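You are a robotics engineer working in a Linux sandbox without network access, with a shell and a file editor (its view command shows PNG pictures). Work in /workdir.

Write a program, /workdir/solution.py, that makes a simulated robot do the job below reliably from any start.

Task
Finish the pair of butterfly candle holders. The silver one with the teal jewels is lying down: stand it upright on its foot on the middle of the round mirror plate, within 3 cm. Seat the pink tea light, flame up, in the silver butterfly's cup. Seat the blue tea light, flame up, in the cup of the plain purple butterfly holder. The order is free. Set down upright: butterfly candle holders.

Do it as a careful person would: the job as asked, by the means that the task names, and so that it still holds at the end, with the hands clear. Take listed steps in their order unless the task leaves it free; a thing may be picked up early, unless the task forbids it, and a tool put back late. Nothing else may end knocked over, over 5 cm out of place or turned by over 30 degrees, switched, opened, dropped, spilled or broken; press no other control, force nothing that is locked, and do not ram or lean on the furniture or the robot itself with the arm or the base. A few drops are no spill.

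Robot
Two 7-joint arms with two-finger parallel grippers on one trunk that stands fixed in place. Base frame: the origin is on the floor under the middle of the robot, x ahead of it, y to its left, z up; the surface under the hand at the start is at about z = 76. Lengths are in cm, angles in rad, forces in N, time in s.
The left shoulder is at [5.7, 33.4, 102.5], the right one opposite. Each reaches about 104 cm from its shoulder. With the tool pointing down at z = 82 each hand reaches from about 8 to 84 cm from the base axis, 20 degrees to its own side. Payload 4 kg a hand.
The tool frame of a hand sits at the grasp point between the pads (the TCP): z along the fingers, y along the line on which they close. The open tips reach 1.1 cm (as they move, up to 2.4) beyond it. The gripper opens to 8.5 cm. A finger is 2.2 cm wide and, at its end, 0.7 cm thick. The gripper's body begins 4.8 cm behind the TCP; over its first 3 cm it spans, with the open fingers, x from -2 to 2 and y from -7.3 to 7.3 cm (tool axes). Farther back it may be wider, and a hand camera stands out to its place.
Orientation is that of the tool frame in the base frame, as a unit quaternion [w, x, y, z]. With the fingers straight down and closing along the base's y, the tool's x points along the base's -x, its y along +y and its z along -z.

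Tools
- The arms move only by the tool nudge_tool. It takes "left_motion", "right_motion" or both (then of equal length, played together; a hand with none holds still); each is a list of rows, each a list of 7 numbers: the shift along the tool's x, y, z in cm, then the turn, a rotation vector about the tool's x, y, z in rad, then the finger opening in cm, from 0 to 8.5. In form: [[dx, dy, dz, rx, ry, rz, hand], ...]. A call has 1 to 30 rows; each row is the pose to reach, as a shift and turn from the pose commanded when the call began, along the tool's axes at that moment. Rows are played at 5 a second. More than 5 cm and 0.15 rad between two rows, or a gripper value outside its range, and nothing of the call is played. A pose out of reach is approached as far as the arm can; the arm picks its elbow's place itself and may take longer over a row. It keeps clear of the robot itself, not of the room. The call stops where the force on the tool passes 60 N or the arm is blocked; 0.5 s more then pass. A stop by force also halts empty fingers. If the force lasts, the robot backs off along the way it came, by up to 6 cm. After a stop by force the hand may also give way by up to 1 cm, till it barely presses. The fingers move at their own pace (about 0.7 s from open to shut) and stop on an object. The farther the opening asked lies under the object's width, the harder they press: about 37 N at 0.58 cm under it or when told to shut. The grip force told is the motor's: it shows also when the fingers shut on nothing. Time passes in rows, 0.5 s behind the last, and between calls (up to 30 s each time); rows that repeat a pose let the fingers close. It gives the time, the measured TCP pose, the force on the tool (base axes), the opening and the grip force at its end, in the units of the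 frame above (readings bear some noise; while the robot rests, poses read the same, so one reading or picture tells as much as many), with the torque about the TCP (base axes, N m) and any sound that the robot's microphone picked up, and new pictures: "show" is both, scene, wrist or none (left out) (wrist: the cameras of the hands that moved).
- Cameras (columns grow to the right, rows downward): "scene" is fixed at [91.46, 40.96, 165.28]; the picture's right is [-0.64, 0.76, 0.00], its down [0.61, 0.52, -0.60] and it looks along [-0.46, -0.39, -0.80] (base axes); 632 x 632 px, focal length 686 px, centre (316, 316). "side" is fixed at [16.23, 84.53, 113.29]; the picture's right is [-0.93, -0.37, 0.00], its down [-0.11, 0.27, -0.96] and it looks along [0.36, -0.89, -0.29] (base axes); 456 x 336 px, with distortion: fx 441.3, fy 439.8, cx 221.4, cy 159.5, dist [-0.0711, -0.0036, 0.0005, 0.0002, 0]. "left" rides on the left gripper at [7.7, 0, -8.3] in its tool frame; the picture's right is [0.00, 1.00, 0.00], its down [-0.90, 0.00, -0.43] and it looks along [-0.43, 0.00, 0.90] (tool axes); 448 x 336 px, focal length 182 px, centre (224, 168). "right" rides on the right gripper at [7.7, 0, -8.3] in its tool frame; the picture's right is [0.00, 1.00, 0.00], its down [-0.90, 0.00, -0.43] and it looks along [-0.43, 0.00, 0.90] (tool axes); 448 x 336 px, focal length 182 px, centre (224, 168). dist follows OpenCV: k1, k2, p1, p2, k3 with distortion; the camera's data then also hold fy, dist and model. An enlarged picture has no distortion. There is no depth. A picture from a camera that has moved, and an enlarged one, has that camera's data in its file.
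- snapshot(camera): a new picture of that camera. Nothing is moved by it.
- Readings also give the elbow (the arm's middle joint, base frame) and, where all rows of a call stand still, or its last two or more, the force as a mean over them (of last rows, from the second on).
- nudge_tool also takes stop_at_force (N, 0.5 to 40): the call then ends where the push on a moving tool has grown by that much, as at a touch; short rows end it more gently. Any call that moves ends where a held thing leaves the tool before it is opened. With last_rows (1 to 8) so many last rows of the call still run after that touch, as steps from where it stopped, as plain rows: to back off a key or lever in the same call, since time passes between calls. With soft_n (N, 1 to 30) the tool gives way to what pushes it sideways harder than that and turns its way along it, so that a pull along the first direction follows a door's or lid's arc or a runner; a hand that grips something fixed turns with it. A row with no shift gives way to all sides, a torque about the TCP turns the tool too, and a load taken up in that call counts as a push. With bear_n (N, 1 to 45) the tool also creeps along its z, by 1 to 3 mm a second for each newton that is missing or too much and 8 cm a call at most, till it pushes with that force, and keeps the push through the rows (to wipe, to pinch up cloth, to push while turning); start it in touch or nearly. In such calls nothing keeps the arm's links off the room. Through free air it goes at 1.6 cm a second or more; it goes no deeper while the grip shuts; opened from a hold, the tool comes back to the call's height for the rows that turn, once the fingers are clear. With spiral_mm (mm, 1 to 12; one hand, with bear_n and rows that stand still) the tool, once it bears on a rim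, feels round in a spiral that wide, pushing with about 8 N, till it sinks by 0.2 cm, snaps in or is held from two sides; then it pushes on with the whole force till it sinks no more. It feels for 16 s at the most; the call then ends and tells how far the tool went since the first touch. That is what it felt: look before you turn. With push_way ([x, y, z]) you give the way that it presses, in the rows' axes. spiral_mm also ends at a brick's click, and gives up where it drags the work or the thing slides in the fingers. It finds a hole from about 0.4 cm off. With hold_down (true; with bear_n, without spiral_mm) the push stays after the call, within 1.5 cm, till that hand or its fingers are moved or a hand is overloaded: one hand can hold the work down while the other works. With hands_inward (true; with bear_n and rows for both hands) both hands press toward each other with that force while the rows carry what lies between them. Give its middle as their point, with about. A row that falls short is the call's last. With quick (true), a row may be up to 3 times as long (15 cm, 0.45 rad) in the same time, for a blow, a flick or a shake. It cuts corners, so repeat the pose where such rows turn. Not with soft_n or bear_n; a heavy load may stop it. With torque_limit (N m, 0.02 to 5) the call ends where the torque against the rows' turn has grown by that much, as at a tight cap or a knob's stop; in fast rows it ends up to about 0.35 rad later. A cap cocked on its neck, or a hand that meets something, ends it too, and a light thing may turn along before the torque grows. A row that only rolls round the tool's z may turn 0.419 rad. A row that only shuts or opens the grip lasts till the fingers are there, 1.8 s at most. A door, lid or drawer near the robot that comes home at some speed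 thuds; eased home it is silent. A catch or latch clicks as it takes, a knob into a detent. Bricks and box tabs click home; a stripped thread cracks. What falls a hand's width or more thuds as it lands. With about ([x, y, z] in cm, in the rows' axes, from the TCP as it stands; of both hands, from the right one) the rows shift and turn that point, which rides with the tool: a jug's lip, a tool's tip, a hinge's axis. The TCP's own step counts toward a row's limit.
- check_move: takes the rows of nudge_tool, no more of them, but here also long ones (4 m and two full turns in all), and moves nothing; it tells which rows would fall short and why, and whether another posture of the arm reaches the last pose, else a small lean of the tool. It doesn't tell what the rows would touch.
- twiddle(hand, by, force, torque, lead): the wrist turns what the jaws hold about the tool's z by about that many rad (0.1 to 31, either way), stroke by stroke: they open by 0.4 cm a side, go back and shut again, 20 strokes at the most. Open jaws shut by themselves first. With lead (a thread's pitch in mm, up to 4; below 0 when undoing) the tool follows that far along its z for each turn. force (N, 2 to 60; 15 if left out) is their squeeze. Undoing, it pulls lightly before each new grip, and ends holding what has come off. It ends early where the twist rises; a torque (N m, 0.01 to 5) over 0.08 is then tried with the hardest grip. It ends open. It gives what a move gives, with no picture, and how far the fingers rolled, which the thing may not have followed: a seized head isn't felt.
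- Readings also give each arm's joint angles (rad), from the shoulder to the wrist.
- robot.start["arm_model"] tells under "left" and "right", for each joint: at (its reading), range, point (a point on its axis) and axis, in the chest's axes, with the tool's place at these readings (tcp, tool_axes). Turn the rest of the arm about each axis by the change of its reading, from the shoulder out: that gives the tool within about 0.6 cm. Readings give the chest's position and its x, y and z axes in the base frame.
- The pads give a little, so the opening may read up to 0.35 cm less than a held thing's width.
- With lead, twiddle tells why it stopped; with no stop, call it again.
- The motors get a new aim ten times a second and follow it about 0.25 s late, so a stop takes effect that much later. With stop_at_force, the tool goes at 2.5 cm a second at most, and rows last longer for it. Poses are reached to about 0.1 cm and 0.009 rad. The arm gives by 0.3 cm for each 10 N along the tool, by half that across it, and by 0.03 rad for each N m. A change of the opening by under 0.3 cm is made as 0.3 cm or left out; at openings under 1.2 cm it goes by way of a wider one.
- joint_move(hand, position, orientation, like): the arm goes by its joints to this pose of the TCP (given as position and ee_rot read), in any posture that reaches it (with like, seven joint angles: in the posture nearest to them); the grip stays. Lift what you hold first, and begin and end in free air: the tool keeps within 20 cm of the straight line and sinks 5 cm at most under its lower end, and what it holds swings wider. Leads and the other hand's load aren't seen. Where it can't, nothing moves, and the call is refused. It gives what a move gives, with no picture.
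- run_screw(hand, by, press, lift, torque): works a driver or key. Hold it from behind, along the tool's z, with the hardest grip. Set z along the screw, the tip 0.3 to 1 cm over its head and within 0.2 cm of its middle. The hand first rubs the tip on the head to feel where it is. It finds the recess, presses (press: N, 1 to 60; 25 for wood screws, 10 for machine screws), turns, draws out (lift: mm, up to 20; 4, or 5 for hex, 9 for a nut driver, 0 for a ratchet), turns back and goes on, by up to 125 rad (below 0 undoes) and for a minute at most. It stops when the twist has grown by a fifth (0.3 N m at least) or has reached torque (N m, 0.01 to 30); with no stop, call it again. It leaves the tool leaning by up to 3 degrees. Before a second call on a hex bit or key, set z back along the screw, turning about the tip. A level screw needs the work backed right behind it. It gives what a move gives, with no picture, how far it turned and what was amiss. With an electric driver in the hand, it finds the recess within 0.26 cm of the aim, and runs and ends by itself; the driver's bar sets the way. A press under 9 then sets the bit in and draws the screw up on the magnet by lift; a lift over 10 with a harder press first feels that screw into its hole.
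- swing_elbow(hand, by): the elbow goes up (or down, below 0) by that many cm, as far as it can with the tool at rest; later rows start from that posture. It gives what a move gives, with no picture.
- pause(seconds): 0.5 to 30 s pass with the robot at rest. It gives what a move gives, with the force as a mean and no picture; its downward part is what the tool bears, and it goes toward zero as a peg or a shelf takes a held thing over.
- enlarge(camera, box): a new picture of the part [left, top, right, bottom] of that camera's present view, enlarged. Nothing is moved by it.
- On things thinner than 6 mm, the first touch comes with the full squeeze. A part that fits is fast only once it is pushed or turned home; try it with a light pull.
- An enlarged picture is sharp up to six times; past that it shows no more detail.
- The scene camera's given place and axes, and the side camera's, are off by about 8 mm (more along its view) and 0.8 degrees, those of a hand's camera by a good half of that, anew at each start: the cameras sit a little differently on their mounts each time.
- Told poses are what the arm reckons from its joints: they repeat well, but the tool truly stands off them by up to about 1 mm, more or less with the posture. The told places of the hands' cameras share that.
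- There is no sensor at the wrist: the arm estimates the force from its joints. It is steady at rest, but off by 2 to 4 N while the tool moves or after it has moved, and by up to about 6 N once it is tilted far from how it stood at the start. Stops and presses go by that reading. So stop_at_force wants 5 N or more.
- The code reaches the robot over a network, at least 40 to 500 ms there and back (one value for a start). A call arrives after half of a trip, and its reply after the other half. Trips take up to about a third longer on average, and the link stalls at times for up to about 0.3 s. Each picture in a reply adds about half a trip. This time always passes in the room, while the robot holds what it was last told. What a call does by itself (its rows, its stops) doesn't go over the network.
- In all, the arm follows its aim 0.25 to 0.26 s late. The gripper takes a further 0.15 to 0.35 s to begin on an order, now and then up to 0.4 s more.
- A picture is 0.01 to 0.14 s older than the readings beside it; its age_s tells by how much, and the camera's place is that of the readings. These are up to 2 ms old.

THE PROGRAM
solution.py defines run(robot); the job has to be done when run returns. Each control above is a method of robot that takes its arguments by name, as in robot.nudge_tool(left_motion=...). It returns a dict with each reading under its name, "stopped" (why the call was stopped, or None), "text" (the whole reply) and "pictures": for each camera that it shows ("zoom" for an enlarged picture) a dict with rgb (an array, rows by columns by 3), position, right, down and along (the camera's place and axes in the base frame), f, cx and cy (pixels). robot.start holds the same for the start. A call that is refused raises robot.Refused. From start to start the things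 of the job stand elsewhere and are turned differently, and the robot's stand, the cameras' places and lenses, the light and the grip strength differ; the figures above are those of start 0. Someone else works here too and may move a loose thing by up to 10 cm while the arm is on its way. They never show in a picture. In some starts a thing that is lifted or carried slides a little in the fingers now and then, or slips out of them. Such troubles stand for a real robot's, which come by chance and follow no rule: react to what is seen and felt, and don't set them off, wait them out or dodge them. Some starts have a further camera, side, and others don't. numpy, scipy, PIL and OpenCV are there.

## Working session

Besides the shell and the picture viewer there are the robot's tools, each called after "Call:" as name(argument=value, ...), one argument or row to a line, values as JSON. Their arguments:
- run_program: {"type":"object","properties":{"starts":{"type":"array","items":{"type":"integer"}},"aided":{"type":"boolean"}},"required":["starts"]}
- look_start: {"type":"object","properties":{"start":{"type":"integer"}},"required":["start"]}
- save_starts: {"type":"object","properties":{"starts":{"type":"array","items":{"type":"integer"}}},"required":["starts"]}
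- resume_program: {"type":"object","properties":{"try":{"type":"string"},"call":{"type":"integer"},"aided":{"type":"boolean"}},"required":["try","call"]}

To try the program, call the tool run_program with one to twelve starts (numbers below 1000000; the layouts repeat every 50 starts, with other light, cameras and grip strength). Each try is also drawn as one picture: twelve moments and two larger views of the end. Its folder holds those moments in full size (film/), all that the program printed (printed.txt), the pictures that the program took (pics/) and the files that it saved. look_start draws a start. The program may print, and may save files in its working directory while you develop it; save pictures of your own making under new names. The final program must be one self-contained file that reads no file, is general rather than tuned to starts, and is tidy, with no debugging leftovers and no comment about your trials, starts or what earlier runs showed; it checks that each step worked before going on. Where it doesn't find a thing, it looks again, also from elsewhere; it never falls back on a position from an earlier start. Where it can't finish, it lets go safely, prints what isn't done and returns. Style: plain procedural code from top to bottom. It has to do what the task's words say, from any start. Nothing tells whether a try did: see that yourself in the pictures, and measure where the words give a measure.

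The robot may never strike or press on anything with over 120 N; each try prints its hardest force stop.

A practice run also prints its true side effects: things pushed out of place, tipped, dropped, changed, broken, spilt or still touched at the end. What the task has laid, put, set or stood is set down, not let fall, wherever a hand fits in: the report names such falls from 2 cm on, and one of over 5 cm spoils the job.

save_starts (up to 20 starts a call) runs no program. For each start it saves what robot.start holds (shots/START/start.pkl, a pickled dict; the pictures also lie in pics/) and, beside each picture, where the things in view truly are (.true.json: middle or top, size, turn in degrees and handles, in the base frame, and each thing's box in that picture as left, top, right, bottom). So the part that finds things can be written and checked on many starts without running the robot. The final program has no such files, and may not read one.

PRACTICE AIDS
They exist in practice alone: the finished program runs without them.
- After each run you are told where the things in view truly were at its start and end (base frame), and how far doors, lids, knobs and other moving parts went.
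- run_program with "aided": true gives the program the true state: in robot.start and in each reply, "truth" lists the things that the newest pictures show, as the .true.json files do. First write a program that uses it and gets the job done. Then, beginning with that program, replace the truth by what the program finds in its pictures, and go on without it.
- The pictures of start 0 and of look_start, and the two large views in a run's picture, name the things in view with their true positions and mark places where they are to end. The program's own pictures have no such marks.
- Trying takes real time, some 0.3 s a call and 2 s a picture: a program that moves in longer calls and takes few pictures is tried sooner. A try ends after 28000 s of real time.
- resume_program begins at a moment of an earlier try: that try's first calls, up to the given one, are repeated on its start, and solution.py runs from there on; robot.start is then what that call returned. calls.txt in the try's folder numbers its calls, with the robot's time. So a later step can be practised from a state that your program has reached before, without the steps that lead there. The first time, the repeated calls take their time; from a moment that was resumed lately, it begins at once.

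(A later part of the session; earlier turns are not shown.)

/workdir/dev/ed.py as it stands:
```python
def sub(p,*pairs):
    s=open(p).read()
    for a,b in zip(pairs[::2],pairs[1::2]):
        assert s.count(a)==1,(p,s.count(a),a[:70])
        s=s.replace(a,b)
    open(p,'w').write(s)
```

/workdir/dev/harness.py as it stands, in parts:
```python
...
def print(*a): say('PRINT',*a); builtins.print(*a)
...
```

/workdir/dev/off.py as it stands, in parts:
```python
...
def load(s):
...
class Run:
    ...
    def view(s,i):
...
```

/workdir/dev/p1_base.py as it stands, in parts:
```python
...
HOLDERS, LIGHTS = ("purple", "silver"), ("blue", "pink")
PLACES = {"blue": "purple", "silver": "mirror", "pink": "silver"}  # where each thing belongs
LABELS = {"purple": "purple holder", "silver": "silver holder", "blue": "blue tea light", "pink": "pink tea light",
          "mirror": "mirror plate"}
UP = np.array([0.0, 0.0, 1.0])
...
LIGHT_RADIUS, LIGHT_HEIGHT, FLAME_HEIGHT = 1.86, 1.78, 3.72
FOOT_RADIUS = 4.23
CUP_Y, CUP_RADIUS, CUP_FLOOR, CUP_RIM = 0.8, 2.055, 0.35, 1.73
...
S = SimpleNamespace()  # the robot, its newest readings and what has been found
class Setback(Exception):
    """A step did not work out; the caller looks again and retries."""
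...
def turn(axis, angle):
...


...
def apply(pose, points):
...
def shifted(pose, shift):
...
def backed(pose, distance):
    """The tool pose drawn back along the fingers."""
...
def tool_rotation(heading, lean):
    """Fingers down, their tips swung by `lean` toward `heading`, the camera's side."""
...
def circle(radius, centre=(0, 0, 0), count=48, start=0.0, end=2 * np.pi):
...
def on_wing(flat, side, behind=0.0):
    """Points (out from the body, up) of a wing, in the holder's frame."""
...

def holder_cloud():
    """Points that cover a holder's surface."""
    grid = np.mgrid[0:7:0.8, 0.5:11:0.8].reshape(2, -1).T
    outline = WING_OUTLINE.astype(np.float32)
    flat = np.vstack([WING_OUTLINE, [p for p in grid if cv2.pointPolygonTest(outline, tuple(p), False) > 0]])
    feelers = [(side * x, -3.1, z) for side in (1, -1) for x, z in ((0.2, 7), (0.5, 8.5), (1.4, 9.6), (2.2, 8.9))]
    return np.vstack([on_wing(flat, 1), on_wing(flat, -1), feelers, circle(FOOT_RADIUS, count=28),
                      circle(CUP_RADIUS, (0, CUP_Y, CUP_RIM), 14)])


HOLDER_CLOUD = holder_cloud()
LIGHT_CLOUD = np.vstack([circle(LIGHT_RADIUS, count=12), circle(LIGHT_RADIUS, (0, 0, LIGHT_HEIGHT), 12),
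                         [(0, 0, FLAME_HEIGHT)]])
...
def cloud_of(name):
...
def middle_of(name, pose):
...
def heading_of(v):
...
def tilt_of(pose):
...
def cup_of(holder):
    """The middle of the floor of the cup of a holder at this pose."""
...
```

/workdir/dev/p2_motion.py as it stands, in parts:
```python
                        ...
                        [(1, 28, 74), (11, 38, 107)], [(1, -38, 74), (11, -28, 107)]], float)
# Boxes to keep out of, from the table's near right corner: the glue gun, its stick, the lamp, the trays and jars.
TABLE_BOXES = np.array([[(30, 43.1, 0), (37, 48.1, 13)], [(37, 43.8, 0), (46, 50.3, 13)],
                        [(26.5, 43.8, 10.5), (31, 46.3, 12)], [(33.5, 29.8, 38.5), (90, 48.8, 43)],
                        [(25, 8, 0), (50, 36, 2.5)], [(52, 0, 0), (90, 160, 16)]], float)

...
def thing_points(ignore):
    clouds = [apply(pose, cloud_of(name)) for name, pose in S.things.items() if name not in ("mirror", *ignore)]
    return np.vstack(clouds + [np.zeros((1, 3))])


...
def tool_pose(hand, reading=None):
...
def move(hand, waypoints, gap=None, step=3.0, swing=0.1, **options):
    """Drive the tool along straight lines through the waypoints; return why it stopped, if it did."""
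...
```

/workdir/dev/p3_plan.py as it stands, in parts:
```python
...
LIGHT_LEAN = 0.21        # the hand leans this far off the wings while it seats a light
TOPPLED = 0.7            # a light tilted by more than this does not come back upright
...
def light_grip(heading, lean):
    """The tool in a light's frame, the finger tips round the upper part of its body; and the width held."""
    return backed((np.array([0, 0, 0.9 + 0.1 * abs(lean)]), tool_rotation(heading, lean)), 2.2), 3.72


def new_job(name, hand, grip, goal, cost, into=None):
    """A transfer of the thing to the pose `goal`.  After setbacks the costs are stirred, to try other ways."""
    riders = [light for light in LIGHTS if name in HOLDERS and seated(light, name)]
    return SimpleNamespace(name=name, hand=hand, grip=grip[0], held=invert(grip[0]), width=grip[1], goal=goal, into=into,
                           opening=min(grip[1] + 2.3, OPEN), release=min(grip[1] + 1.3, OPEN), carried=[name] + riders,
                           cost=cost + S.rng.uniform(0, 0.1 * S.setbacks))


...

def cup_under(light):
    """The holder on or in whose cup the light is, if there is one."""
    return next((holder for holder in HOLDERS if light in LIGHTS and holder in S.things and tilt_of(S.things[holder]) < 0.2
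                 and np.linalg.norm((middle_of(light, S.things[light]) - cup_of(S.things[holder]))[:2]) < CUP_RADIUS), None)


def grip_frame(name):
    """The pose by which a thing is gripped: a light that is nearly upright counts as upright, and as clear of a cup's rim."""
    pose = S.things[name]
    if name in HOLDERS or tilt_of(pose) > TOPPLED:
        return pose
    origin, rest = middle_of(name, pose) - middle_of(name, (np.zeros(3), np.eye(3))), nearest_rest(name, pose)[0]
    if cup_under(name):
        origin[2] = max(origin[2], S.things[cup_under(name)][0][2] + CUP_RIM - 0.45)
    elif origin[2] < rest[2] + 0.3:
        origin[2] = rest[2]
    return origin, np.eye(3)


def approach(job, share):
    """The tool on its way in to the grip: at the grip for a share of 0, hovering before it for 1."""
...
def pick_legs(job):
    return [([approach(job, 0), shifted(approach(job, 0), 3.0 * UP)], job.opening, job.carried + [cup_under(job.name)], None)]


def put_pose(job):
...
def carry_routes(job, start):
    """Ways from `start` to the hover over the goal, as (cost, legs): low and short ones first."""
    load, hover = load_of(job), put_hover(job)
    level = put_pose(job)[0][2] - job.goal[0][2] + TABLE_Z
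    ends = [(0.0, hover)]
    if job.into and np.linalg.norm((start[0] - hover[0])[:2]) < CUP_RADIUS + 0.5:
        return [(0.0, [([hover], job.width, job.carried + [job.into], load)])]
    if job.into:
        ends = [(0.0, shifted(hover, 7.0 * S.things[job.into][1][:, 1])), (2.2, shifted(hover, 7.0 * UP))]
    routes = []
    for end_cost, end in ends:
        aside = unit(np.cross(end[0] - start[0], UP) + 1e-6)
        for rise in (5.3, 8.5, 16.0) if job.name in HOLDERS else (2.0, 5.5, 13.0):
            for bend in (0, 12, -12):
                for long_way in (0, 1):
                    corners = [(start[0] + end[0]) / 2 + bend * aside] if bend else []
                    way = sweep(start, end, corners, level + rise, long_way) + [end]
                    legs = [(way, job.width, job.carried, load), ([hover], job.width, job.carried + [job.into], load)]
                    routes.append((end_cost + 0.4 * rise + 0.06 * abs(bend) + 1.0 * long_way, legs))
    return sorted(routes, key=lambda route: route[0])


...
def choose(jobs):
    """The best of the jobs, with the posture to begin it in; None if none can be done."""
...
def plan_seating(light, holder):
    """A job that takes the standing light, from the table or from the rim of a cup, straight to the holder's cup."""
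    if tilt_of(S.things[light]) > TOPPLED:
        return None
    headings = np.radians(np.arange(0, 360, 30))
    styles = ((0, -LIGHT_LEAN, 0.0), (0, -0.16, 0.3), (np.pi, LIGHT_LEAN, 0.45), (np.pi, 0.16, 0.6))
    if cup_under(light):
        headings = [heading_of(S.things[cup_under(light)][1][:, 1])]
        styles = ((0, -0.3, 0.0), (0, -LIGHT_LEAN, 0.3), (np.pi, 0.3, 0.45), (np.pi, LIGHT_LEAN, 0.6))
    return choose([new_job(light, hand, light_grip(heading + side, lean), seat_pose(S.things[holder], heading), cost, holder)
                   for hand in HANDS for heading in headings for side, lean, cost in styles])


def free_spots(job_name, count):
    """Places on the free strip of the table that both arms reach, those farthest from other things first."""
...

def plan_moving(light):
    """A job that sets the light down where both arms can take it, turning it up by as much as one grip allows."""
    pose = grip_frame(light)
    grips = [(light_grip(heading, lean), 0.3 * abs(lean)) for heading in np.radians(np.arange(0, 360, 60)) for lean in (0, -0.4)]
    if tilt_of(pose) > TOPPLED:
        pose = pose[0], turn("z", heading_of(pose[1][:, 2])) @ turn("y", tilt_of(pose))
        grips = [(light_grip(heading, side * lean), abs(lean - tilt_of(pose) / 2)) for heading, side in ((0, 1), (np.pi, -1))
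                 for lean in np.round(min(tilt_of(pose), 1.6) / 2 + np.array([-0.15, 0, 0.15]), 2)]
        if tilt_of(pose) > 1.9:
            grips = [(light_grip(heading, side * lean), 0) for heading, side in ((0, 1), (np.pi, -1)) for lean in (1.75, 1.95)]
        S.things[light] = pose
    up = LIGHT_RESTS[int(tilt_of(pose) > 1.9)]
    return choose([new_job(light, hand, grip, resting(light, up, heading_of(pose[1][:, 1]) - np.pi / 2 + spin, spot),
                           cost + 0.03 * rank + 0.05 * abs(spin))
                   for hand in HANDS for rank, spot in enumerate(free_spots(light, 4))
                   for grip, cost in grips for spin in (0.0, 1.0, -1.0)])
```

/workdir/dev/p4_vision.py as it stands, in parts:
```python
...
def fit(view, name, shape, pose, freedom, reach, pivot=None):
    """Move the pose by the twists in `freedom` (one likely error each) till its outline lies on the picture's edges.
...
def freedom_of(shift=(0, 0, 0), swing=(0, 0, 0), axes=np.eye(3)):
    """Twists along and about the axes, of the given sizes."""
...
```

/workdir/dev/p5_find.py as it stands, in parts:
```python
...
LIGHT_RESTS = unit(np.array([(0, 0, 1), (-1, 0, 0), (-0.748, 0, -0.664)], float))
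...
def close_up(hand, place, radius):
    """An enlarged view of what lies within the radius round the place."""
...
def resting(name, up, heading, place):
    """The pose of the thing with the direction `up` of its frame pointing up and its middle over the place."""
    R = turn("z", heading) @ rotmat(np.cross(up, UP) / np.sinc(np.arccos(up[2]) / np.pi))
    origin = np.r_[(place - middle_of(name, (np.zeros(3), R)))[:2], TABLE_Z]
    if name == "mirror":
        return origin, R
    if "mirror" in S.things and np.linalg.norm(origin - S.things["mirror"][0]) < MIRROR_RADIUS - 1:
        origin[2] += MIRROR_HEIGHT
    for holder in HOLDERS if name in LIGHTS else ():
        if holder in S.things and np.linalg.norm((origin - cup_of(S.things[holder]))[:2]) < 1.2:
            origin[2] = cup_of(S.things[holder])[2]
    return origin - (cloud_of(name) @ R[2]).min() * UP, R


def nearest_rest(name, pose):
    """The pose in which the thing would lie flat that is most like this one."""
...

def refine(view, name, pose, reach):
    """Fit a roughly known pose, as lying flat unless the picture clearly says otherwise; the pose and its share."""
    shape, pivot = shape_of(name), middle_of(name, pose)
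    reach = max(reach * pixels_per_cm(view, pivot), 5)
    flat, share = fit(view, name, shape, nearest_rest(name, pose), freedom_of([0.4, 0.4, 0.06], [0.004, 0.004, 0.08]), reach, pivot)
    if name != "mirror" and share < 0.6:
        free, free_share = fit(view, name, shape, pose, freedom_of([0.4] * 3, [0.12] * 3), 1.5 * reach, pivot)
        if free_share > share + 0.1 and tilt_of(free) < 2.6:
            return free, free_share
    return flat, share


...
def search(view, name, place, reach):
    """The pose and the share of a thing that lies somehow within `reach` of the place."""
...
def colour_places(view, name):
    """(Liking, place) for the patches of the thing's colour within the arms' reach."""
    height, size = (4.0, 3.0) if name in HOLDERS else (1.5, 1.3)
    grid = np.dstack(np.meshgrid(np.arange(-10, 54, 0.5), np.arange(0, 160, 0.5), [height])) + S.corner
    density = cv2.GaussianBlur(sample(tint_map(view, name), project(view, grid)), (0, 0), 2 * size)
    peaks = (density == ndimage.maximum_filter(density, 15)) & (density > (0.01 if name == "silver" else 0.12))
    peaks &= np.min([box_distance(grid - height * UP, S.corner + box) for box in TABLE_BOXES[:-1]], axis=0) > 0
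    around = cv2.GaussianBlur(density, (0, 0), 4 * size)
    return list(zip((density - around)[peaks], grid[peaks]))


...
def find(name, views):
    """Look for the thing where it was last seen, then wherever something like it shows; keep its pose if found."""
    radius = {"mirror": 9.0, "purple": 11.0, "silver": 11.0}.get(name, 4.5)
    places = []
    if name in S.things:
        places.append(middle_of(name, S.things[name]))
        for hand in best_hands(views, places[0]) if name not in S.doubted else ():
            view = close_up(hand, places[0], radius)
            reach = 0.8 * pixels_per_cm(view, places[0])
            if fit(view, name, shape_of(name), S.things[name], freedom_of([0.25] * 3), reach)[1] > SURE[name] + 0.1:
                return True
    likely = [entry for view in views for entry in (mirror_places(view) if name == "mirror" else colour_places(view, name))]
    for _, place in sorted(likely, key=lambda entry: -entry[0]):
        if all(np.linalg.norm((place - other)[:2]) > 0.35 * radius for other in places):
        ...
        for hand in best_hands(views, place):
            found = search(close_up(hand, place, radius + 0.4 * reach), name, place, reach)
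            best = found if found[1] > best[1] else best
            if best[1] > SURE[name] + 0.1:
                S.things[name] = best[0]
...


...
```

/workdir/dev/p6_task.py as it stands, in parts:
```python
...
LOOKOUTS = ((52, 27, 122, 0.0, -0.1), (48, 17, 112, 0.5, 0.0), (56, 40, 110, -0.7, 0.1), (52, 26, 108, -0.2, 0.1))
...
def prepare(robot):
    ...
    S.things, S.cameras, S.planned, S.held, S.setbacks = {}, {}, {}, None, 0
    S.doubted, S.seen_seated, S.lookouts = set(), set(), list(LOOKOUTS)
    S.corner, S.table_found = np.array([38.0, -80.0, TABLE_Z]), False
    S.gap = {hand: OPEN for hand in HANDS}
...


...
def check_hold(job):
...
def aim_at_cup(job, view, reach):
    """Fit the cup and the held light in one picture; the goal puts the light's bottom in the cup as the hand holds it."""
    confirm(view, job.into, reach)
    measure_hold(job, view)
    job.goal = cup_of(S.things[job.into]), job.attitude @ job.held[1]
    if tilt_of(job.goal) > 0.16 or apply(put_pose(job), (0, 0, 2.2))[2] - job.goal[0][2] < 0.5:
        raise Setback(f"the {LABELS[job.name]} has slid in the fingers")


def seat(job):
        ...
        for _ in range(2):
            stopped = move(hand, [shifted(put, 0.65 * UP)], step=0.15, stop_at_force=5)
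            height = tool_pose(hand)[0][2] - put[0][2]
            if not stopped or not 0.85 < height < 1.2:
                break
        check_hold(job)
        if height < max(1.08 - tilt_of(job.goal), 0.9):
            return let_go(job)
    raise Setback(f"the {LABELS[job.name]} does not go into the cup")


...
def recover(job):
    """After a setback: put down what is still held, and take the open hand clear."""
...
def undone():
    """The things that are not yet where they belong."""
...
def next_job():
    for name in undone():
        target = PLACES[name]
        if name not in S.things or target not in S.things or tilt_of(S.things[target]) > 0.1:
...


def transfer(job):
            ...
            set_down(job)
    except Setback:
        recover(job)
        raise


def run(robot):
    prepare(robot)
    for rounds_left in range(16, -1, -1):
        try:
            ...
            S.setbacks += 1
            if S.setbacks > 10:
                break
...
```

View /workdir/dev/a.png

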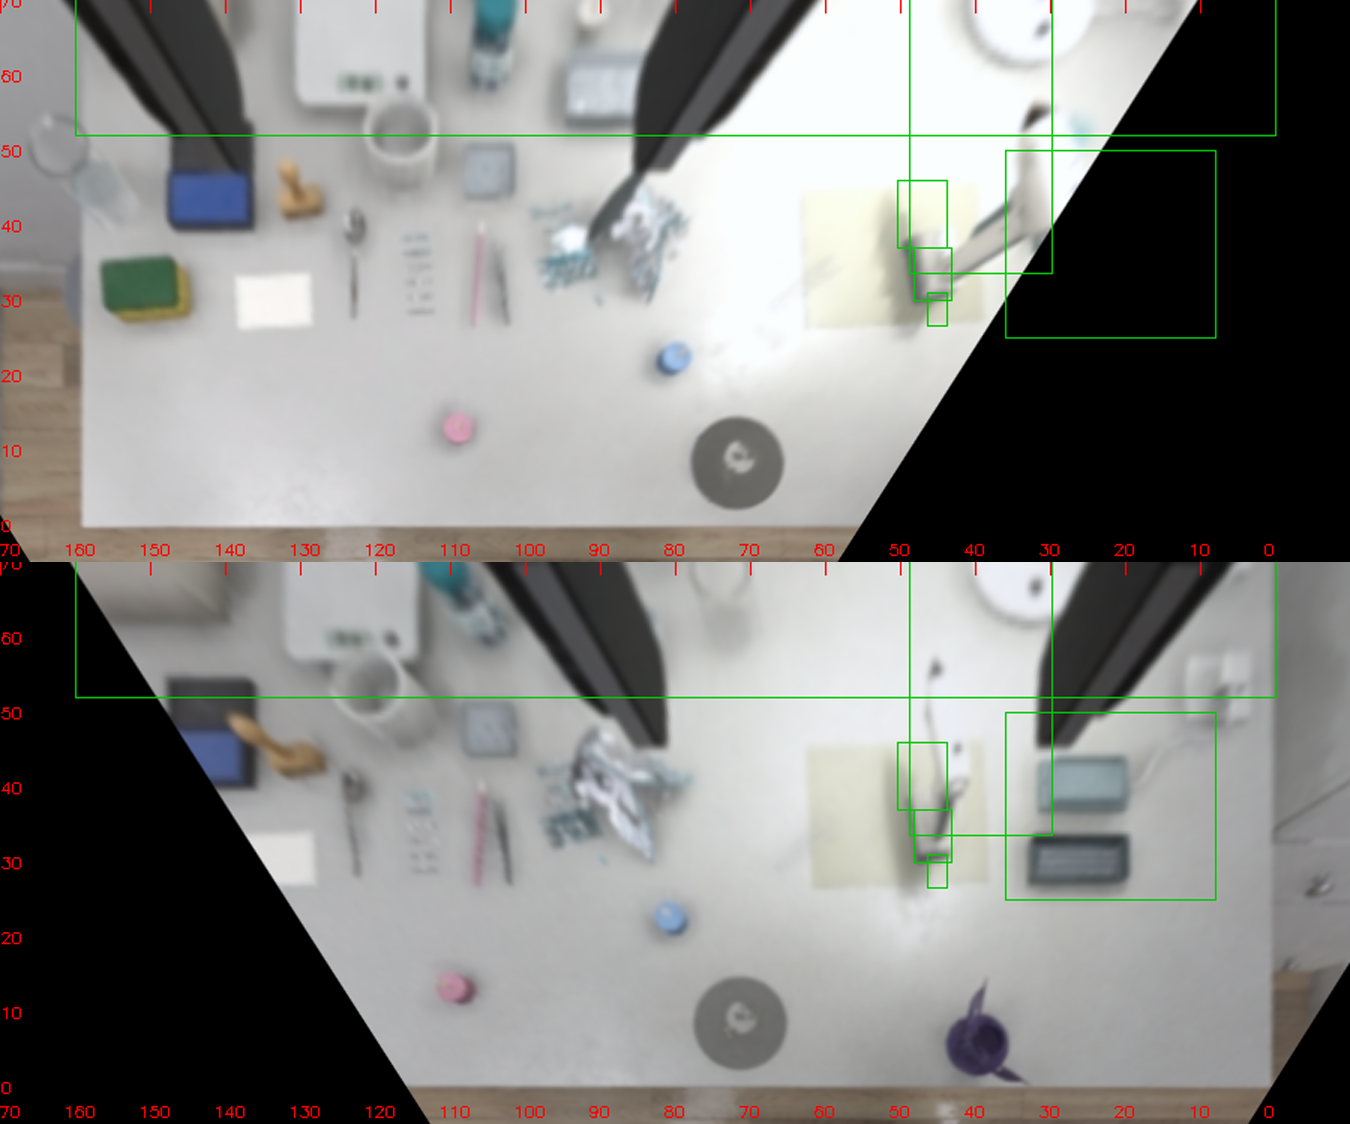

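```bash
cd /workdir/dev && python3 - <<'E'
from ed import sub
sub('p2_motion.py',
'''# Boxes to keep out of, from the table's near right corner: the glue gun, its stick, the lamp, the trays and jars.
''','''# Boxes to keep out of, from the table's near right corner: the glue gun, its stick, the lamp, the trays,
# the sponge, the stamp with its pad, the bowl and the jars along the back.
''',
'''[(25, 8, 0), (50, 36, 2.5)], [(52, 0, 0), (90, 160, 16)]], float)''','''[(25, 8, 0), (50, 36, 2.5)], [(26, 143, 0), (38, 160, 4)], [(38, 126, 0), (52, 160, 9)],
                        [(45, 111, 0), (52, 123, 10)], [(52, 0, 0), (90, 160, 16)]], float)''',
'''    clouds = [apply(pose, cloud_of(name)) for name, pose in S.things.items() if name not in ("mirror", *ignore)]
''','''    """Points on the loose things but those named; of a holder named as (name, "cup") the wings still count."""
    clouds = [apply(pose, WING_CLOUD if (name, "cup") in ignore else cloud_of(name))
              for name, pose in S.things.items() if name not in ("mirror", *ignore)]
''')
sub('p1_base.py',
'''def holder_cloud():
    """Points that cover a holder's surface."""''','''def wing_cloud():
    """Points that cover a holder's wings and feelers."""''',
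'''on_wing(flat, -1), feelers, circle(FOOT_RADIUS, count=28),
                      circle(CUP_RADIUS, (0, CUP_Y, CUP_RIM), 14)])
''','''on_wing(flat, -1), feelers])
''',
'''HOLDER_CLOUD = holder_cloud()
''','''WING_CLOUD = wing_cloud()
HOLDER_CLOUD = np.vstack([WING_CLOUD, circle(FOOT_RADIUS, count=28), circle(CUP_RADIUS, (0, CUP_Y, CUP_RIM), 14)])
''')
s=open('p3_plan.py').read()
a=s.index('def plan_moving(light):')
s=s[:a]+'''def plan_moving(light):
    """A job that sets the light down where both arms can take it, turning it up by as much as one grip allows."""
    pose, holder = grip_frame(light), cup_under(light)
    tilt, rest = tilt_of(pose), LIGHT_RESTS[0]
    if tilt > TOPPLED:
        S.things[light] = pose = pose[0], turn("z", heading_of(pose[1][:, 2])) @ turn("y", tilt)
    if tilt > TOPPLED and holder:
        rest = LIGHT_RESTS[1]
        grips = [(wheel_grip(quarter, lean, -0.6 if quarter % 2 else 0.25), 0.3 * abs(lean))
                 for quarter in range(4) for lean in (-0.2, -0.35)]
    elif tilt > 1.9:
        rest = LIGHT_RESTS[1]
        grips = [(wheel_grip(quarter, (1 - quarter) * lean, 0.8), 0.0) for quarter in (0, 2) for lean in (0.2, 0.4, 0.6)]
    elif tilt > TOPPLED:
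        grips = [(light_grip(heading, side * lean), abs(lean - 0.8)) for heading, side in ((0, 1), (np.pi, -1))
                 for lean in (0.65, 0.8, 0.95)]
    elif holder:
        slope = S.things[light][1][:, 2]
        grips = [(light_grip(heading, lean), 0.3 * abs(lean) + abs(slope @ turn("z", heading)[:, 1]))
                 for heading in np.radians(np.arange(0, 360, 15)) for lean in (-0.25, -0.4)]
    else:
        grips = [(light_grip(heading, lean), 0.3 * abs(lean))
                 for heading in np.radians(np.arange(0, 360, 45)) for lean in (0, -0.4, -0.7)]
    if holder:  # the camera has to look into the cup from its open side
        grips = [(grip, cost) for grip, cost in grips if (pose[1] @ grip[0][1])[:, 0] @ S.things[holder][1][:, 1] > 0.3]
    heading = heading_of(pose[1][:, 1]) - np.pi / 2
    return choose([new_job(light, hand, grip, resting(light, rest, heading + spin, spot), cost + 0.03 * rank + 0.05 * abs(spin))
                   for hand in HANDS for rank, spot in enumerate(free_spots(light, 4))
                   for grip, cost in grips for spin in (0.0, 1.0, -1.0)])
'''
open('p3_plan.py','w').write(s)
sub('p3_plan.py',
'''np.array([0, 0, 0.9 + 0.1 * abs(lean)]), tool_rotation(heading, lean)), 2.2), 3.72
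''','''np.array([0, 0, 0.7 + 0.35 * lean ** 2]), tool_rotation(heading, lean)), 2.2), 3.72


def wheel_grip(quarter, lean, depth):
    """The same for a light on its side, the tips `depth` below its axis: across it for even quarters, else on its faces."""
    R = turn("y", -np.pi / 2) @ tool_rotation(quarter * np.pi / 2, lean)
    return backed((np.array([depth, 0, LIGHT_HEIGHT / 2]), R), 2.25), LIGHT_HEIGHT if quarter % 2 else 3.72
''',
'CUP_RIM - 0.45)','CUP_RIM - 0.3)',
'job.carried + [cup_under(job.name)], None)]','job.carried + [(cup_under(job.name), "cup")], None)]',
'''    if job.into and np.linalg.norm((start[0] - hover[0])[:2]) < CUP_RADIUS + 0.5:
        return [(0.0, [([hover], job.width, job.carried + [job.into], load)])]
''','',
'''    """A job that takes the standing light, from the table or from the rim of a cup, straight to the holder's cup."""
    if tilt_of(S.things[light]) > TOPPLED:
        return None
    headings = np.radians(np.arange(0, 360, 30))
''','''    """A job that takes the standing light straight to the holder's cup."""
    if tilt_of(S.things[light]) > TOPPLED or cup_under(light):
        return None
''',
'''    if cup_under(light):
        headings = [heading_of(S.things[cup_under(light)][1][:, 1])]
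        styles = ((0, -0.3, 0.0), (0, -LIGHT_LEAN, 0.3), (np.pi, 0.3, 0.45), (np.pi, LIGHT_LEAN, 0.6))
''','',
'for heading in headings for side','for heading in np.radians(np.arange(0, 360, 30)) for side',
'''def cup_under(light):
    """The holder on or in whose cup the light is, if there is one."""
    return next((holder for holder in HOLDERS if light in LIGHTS and holder in S.things and tilt_of(S.things[holder]) < 0.2
                 and np.linalg.norm((middle_of(light, S.things[light]) - cup_of(S.things[holder]))[:2]) < CUP_RADIUS), None)
''','''def cup_near(place, distance):
    """The standing holder whose cup is within the distance of the place, seen from above; None if there is none."""
    return next((holder for holder in HOLDERS if holder in S.things and tilt_of(S.things[holder]) < 0.2
                 and np.linalg.norm((place - cup_of(S.things[holder]))[:2]) < distance), None)


def cup_under(name):
    """The holder on or in whose cup a light is."""
    return cup_near(middle_of(name, S.things[name]), CUP_RADIUS) if name in LIGHTS else None
''')
sub('p5_find.py',
'''    for holder in HOLDERS if name in LIGHTS else ():
        if holder in S.things and np.linalg.norm((origin - cup_of(S.things[holder]))[:2]) < 1.2:
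            origin[2] = cup_of(S.things[holder])[2]
''','''    if name in LIGHTS and cup_near(place, 1.2):
        origin[2] = cup_of(S.things[cup_near(place, 1.2)])[2]
''',
'''        if free_share > share + 0.1 and tilt_of(free) < 2.6:
''','''        if free_share > share + 0.1 and possible(name, free):
''',
'''    flat, share = fit(view, name, shape, nearest_rest(name, pose), freedom_of([0.4, 0.4, 0.06], [0.004, 0.004, 0.08]), reach, pivot)
''','''    flat, share = fit(view, name, shape, nearest_rest(name, pose), freedom_of([0.4, 0.4, 0.06], [0.004, 0.004, 0.08]), reach, pivot)
    share *= possible(name, flat)
''',
'''def refine(view''','''def possible(name, pose):
    """Whether the thing can be tilted so far: nothing stands on its head, and no light hangs flame down in a cup."""
    return tilt_of(pose) < (1.9 if name in LIGHTS and cup_near(middle_of(name, pose), CUP_RADIUS) else 2.6)


def refine(view''',
'np.arange(-10, 54, 0.5)','np.arange(-3, 54, 0.5)',
'''            found = search(close_up(hand, place, radius + 0.4 * reach), name, place, reach)
            best = found if found[1] > best[1] else best
''','''            pose, share = search(close_up(hand, place, radius + 0.4 * reach), name, place, reach)
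            share -= 0.08 * (name in S.things and np.linalg.norm(place - places[0]) > 30)
            best = (pose, share) if share > best[1] else best
''')
sub('p6_task.py',
'''    if tilt_of(job.goal) > 0.16 or apply(put_pose(job), (0, 0, 2.2))[2] - job.goal[0][2] < 0.5:
        raise Setback(f"the {LABELS[job.name]} has slid in the fingers")
''','''    tips = apply(put_pose(job), [(1.1, 0, 2.2), (-1.1, 0, 2.2)])[:, 2].min() - job.goal[0][2]
    job.release_height = max(CUP_RIM - CUP_FLOOR - tips, 0.4)
    job.inside_height = CUP_RIM - CUP_FLOOR - 0.2 - LIGHT_RADIUS * tilt_of(job.goal)
    if job.release_height > job.inside_height - 0.05 or tilt_of(job.goal) > 0.16:
        raise Setback(f"the {LABELS[job.name]} has slid in the fingers")
''',
'''    """Fit the cup and the held light in one picture; the goal puts the light's bottom in the cup as the hand holds it."""
''','''    """Fit the cup and the held light in one picture; the goal puts the light's bottom in the cup as the hand holds it.

    Over that goal, the light is past the rim below `inside_height`, and the fingers meet the rim at `release_height`.
    """
''',
'''            stopped = move(hand, [shifted(put, 0.65 * UP)], step=0.15, stop_at_force=5)
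            height = tool_pose(hand)[0][2] - put[0][2]
            if not stopped or not 0.85 < height < 1.2:
                break
        check_hold(job)
        if height < max(1.08 - tilt_of(job.goal), 0.9):
''','''            stopped = move(hand, [shifted(put, job.release_height * UP)], step=0.15, stop_at_force=5)
            height = tool_pose(hand)[0][2] - put[0][2]
            if not stopped or not job.release_height + 0.1 < height < 1.25:
                break
        check_hold(job)
        if height < min(job.inside_height, 1.1):
''',
'''    for name in undone():
        target''','''    for name in sorted(undone(), key=lambda name: S.failures[name] // 4):
        target''',
'''    except Setback:
        recover(job)''','''    except Setback:
        S.failures[job.name] += 1
        recover(job)''',
'''    S.doubted, S.seen_seated, S.lookouts = set(), set(), list(LOOKOUTS)
''','''    S.doubted, S.seen_seated, S.lookouts, S.failures = set(), set(), list(LOOKOUTS), dict.fromkeys(PLACES, 0)
''',
'range(16, -1, -1)','range(26, -1, -1)','S.setbacks > 10','S.setbacks > 15')
sub('p3_plan.py','S.rng.uniform(0, 0.1 * S.setbacks)','S.rng.uniform(0, 0.1 * S.failures[name])')
E
cat > e6.py <<'E'
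exec(open('off.py').read())
for spec in sys.argv[1:]:
    name,idx=spec.split(':'); r=Run(name); load(int(name.split('start')[1])%50); prepare(S.robot); r.cams=None
    for i in map(int,idx.split(',')):
        v=r.view(i); S.corner=r.L[8]['corner']; c=r.L[i]['calls'][0]; t=time.time(); p,s=search(v,c[1],*c[2]); S.things[c[1]]=p
        print(name,i,c[1],'%.2f'%s,middle_of(c[1],p),'tilt %.2f'%tilt_of(p),cup_under(c[1]),end=' ')
        j=plan_moving(c[1]); print(j and (j.hand,round(j.score,2),round(j.chain,2),round(j.cost,2),j.width,j.goal[0],approach(j,0)[1][:,2]),round(time.time()-t))
E
python3 e6.py 014_start12:43,65,82,91,101 014_start14:19,69,78,88 014_start15:19,31,43,90,103 014_start16:18,26,35
```

```text
014_start12 43 blue 0.39 [ 50.95 -46.29  78.15] tilt 1.57 purple None 2
014_start12 65 blue 0.41 [ 51.33 -45.83  78.12] tilt 1.57 purple None 2
014_start12 82 blue 0.43 [ 51.09 -45.55  78.21] tilt 1.57 purple None 1
014_start12 91 blue 0.43 [ 50.66 -45.87  78.23] tilt 1.57 purple None 2
014_start12 101 blue 0.41 [ 50.83 -45.44  78.15] tilt 1.57 purple None 2
014_start14 19 blue 0.41 [ 41.77 -31.32  78.59] tilt 0.36 purple ('left', np.float64(0.72), np.float64(0.64), np.float64(0.23), 3.72, array([ 55.96, -12.  ,  76.  ]), array([ 0.39, -0.  , -0.92])) 6
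014_start14 69 blue 0.24 [ 41.85 -30.67  77.6 ] tilt 0.00 purple ('left', np.float64(0.78), np.float64(0.71), np.float64(0.12), 3.72, array([ 55.96, -12.  ,  76.  ]), array([ 0.39, -0.  , -0.92])) 5
014_start14 78 blue 0.38 [ 42.   -30.65  78.54] tilt 0.33 purple ('left', np.float64(0.71), np.float64(0.63), np.float64(0.22), 3.72, array([ 55.96, -12.  ,  76.  ]), array([ 0.39, -0.  , -0.92])) 5
014_start14 88 blue 0.33 [ 41.93 -30.76  77.36] tilt 0.13 purple ('left', np.float64(0.76), np.float64(0.7), np.float64(0.19), 3.72, array([ 55.96, -12.  ,  76.  ]), array([ 0.39, -0.  , -0.92])) 6
014_start15 19 blue 0.69 [ 54.54 -28.25  78.27] tilt 0.38 purple ('right', np.float64(0.7), np.float64(0.56), np.float64(0.54), 3.72, array([49.28, 12.  , 76.  ]), array([-0.34, -0.19, -0.92])) 3
014_start15 31 blue 0.76 [ 54.6  -28.6   78.94] tilt 0.36 purple ('right', np.float64(0.63), np.float64(0.59), np.float64(0.47), 3.72, array([49.28, 12.  , 76.  ]), array([-0.34, -0.19, -0.92])) 3
014_start15 43 blue 0.63 [ 54.67 -29.03  78.64] tilt 0.05 purple ('right', np.float64(0.67), np.float64(0.58), np.float64(0.18), 3.72, array([49.28, 12.  , 76.  ]), array([-0.34, -0.19, -0.92])) 3
014_start15 90 pink 0.51 [ 56.66 -11.84  77.78] tilt 2.30 None ('right', np.float64(1.0), np.float64(0.63), 0.05, 3.72, array([48.15, 12.41, 77.8 ]), array([-0.11,  0.49, -0.87])) 9
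014_start15 103 pink 0.41 [ 56.37 -11.1   77.85] tilt 1.57 None ('right', np.float64(0.63), np.float64(0.62), 0.08, 3.72, array([49.28, 15.  , 76.  ]), array([ 0.05,  0.69, -0.72])) 3
014_start16 18 blue 0.33 [ 48.51 -46.77  77.51] tilt 0.00 purple ('right', np.float64(0.42), np.float64(0.51), np.float64(0.12), 3.72, array([61.09, -6.  , 76.  ]), array([-0.28,  0.28, -0.92])) 3
014_start16 26 blue 0.35 [ 48.5  -46.68  77.63] tilt 0.00 purple ('right', np.float64(0.49), np.float64(0.58), np.float64(0.12), 3.72, array([61.09, -6.  , 76.  ]), array([-0.28,  0.28, -0.92])) 3
014_start16 35 blue 0.57 [ 48.54 -46.51  78.29] tilt 0.44 purple ('right', np.float64(0.46), np.float64(0.52), np.float64(0.14), 3.72, array([61.09, -6.  , 76.  ]), array([-0.28,  0.28, -0.92])) 2
```

```bash
cd /workdir; ls; ls dev; wc -l dev/p*.py; cat dev/build.sh; cat dev/p1_base.py
```

```text
__pycache__
dev
pics
runs
shots
solution.py
start0
a.png
aid.py
b.png
build.sh
c1.py
e1.py
e2.py
e3.py
e4.py
e5.py
e6.py
ed.py
exp.py
f1.py
f2.py
f3.pkl
f3.py
h1.py
harness.py
jew.pkl
k1.py
k2.py
k3.py
k4.py
kin.py
lg.py
lib.py
list.py
lv.sh
m1.py
m2.pkl
m2.py
m3.py
o1.txt
o2.txt
off.py
p1_base.py
p2_motion.py
p3_plan.py
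p4_vision.py
p5_find.py
p6_task.py
pics.py
pr.py
sheet.py
show.py
t1.py
tile.py
v1.py
v2.py
v3.py
v4.py
v5.py
v6.py
v7.py
v8.py
v9.py
wing.pkl
x_cur.py
x_drop.py
x_probe.py
  155 dev/p1_base.py
  258 dev/p2_motion.py
  272 dev/p3_plan.py
  280 dev/p4_vision.py
  178 dev/p5_find.py
  311 dev/p6_task.py
    6 dev/pics.py
    6 dev/pr.py
 1466 total
#!/bin/bash
cd /workdir/dev
if [ "$1" = final ]; then cat p[1-6]_*.py | grep -v '# DEBUG' > ../solution.py; else cat p[1-6]_*.py harness.py $1 > ../solution.py; fi
python3 -m py_compile ../solution.py && wc -l ../solution.py
"""Stand the silver butterfly holder on the mirror plate and seat both tea lights.

Lengths are in cm and angles in rad.  A pose is a pair (position, rotation matrix).
A holder's frame has its origin under the middle of the foot, x along the wings,
y from the wings toward the cup and z up.
"""
from types import SimpleNamespace

import cv2
import numpy as np
from scipy import ndimage
from scipy.optimize import least_squares
from scipy.spatial import cKDTree
from scipy.spatial.transform import Rotation

HANDS = ("left", "right")
HOLDERS, LIGHTS = ("purple", "silver"), ("blue", "pink")
PLACES = {"blue": "purple", "silver": "mirror", "pink": "silver"}  # where each thing belongs
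LABELS = {"purple": "purple holder", "silver": "silver holder", "blue": "blue tea light", "pink": "pink tea light",
          "mirror": "mirror plate"}
UP = np.array([0.0, 0.0, 1.0])
TABLE_Z = 76.0
OPEN = 8.5

# Shapes of the things.
MIRROR_RADIUS, MIRROR_HEIGHT = 6.35, 0.3
LIGHT_RADIUS, LIGHT_HEIGHT, FLAME_HEIGHT = 1.86, 1.78, 3.72
FOOT_RADIUS = 4.23
CUP_Y, CUP_RADIUS, CUP_FLOOR, CUP_RIM = 0.8, 2.055, 0.35, 1.73
WING_HINGE_Y, WING_FOLD = -3.07, 0.412
WING_OUTLINE = np.array([
    (0, 0.4), (0, 5.8), (0.45, 5.4), (1, 6.3), (2, 7.5), (3, 8.55), (4, 9.45), (5, 10.05), (6, 10.45),
    (6.9, 10.68), (6.95, 10.5), (6.4, 9.8), (6.22, 9.1), (6.2, 8), (6.05, 7), (5.85, 6), (5.1, 4.85),
    (4.3, 4.4), (3.65, 4.05), (3.95, 3.5), (4.05, 2.7), (3.85, 1.95), (4.35, 1.7), (4.58, 1.15),
    (4.4, 0.6), (3.9, 0.25), (3.3, 0.4), (3, 0.85), (2.2, 0.45), (1.3, 0.35)])
WING_JEWELS = np.array([
    (0.97, 6.06), (1.4, 6.53), (1.8, 7.01), (2.25, 7.5), (2.63, 7.97), (3.09, 8.44), (3.54, 8.87), (3.97, 9.25),
    (4.51, 9.6), (5.04, 9.83), (5.57, 10.09), (6.11, 10.29), (6.67, 10.5), (5.76, 8.82), (5.31, 8.47),
    (4.78, 8.16), (4.27, 7.87), (5.61, 6.81), (5.08, 6.6), (4.53, 6.36), (3.95, 6.24)])

S = SimpleNamespace()  # the robot, its newest readings and what has been found


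class Setback(Exception):
    """A step did not work out; the caller looks again and retries."""


# ---------------------------------------------------------------- geometry

def unit(v):
    return v / np.linalg.norm(v, axis=-1, keepdims=True)


def turn(axis, angle):
    return Rotation.from_euler(axis, angle).as_matrix()


def rotvec(R):
    return Rotation.from_matrix(R).as_rotvec()


def rotmat(w):
    return Rotation.from_rotvec(w).as_matrix()


def compose(a, b):
    return a[0] + a[1] @ b[0], a[1] @ b[1]


def invert(a):
    return -a[1].T @ a[0], a[1].T


def apply(pose, points):
    return np.asarray(points, float) @ pose[1].T + pose[0]


def shifted(pose, shift):
    return pose[0] + shift, pose[1]


def backed(pose, distance):
    """The tool pose drawn back along the fingers."""
    return pose[0] - distance * pose[1][:, 2], pose[1]


def tool_rotation(heading, lean):
    """Fingers down, their tips swung by `lean` toward `heading`, the camera's side."""
    return turn("z", heading) @ turn("y", -lean) @ np.diag([1.0, -1.0, -1.0])


def between(a, b, count):
    """`count` evenly spaced poses after a, the last one being b."""
    share = np.arange(1, count + 1)[:, None] / count
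    return list(zip(a[0] + share * (b[0] - a[0]), a[1] @ rotmat(share * rotvec(a[1].T @ b[1]))))


def steps_along(start, waypoints, step, swing):
    poses = []
    for goal in waypoints:
        count = max(np.linalg.norm(goal[0] - start[0]) / step, np.linalg.norm(rotvec(start[1].T @ goal[1])) / swing, 1)
        poses += between(start, goal, int(np.ceil(count)))
        start = goal
    return poses


def circle(radius, centre=(0, 0, 0), count=48, start=0.0, end=2 * np.pi):
    angle = start + (end - start) * (np.arange(count) + 0.5) / count
    return np.column_stack([radius * np.cos(angle), radius * np.sin(angle), 0 * angle]) + centre


def on_wing(flat, side, behind=0.0):
    """Points (out from the body, up) of a wing, in the holder's frame."""
    out, up = np.asarray(flat, float).T
    c, s = np.cos(WING_FOLD), np.sin(WING_FOLD)
    return np.column_stack([side * (out * c + behind * s), WING_HINGE_Y + out * s - behind * c, up])


def wing_cloud():
    """Points that cover a holder's wings and feelers."""
    grid = np.mgrid[0:7:0.8, 0.5:11:0.8].reshape(2, -1).T
    outline = WING_OUTLINE.astype(np.float32)
    flat = np.vstack([WING_OUTLINE, [p for p in grid if cv2.pointPolygonTest(outline, tuple(p), False) > 0]])
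    feelers = [(side * x, -3.1, z) for side in (1, -1) for x, z in ((0.2, 7), (0.5, 8.5), (1.4, 9.6), (2.2, 8.9))]
    return np.vstack([on_wing(flat, 1), on_wing(flat, -1), feelers])


WING_CLOUD = wing_cloud()
HOLDER_CLOUD = np.vstack([WING_CLOUD, circle(FOOT_RADIUS, count=28), circle(CUP_RADIUS, (0, CUP_Y, CUP_RIM), 14)])
LIGHT_CLOUD = np.vstack([circle(LIGHT_RADIUS, count=12), circle(LIGHT_RADIUS, (0, 0, LIGHT_HEIGHT), 12),
                         [(0, 0, FLAME_HEIGHT)]])

JEWELS = np.vstack([on_wing(WING_JEWELS, 1, 0.08), on_wing(WING_JEWELS, -1, 0.08),
                    [(0, -3.26, 0.7 + 0.559 * i) for i in range(10)]])


def cloud_of(name):
    return HOLDER_CLOUD if name in HOLDERS else LIGHT_CLOUD


def middle_of(name, pose):
    return apply(pose, (0, -1.3, 4.8) if name in HOLDERS else (0, 0, 1.2) if name in LIGHTS else (0, 0, 0))


def heading_of(v):
    return np.arctan2(v[1], v[0])


def tilt_of(pose):
    return np.arccos(np.clip(pose[1][2, 2], -1, 1))


def cup_of(holder):
    """The middle of the floor of the cup of a holder at this pose."""
    return apply(holder, (0, CUP_Y, CUP_FLOOR))
```

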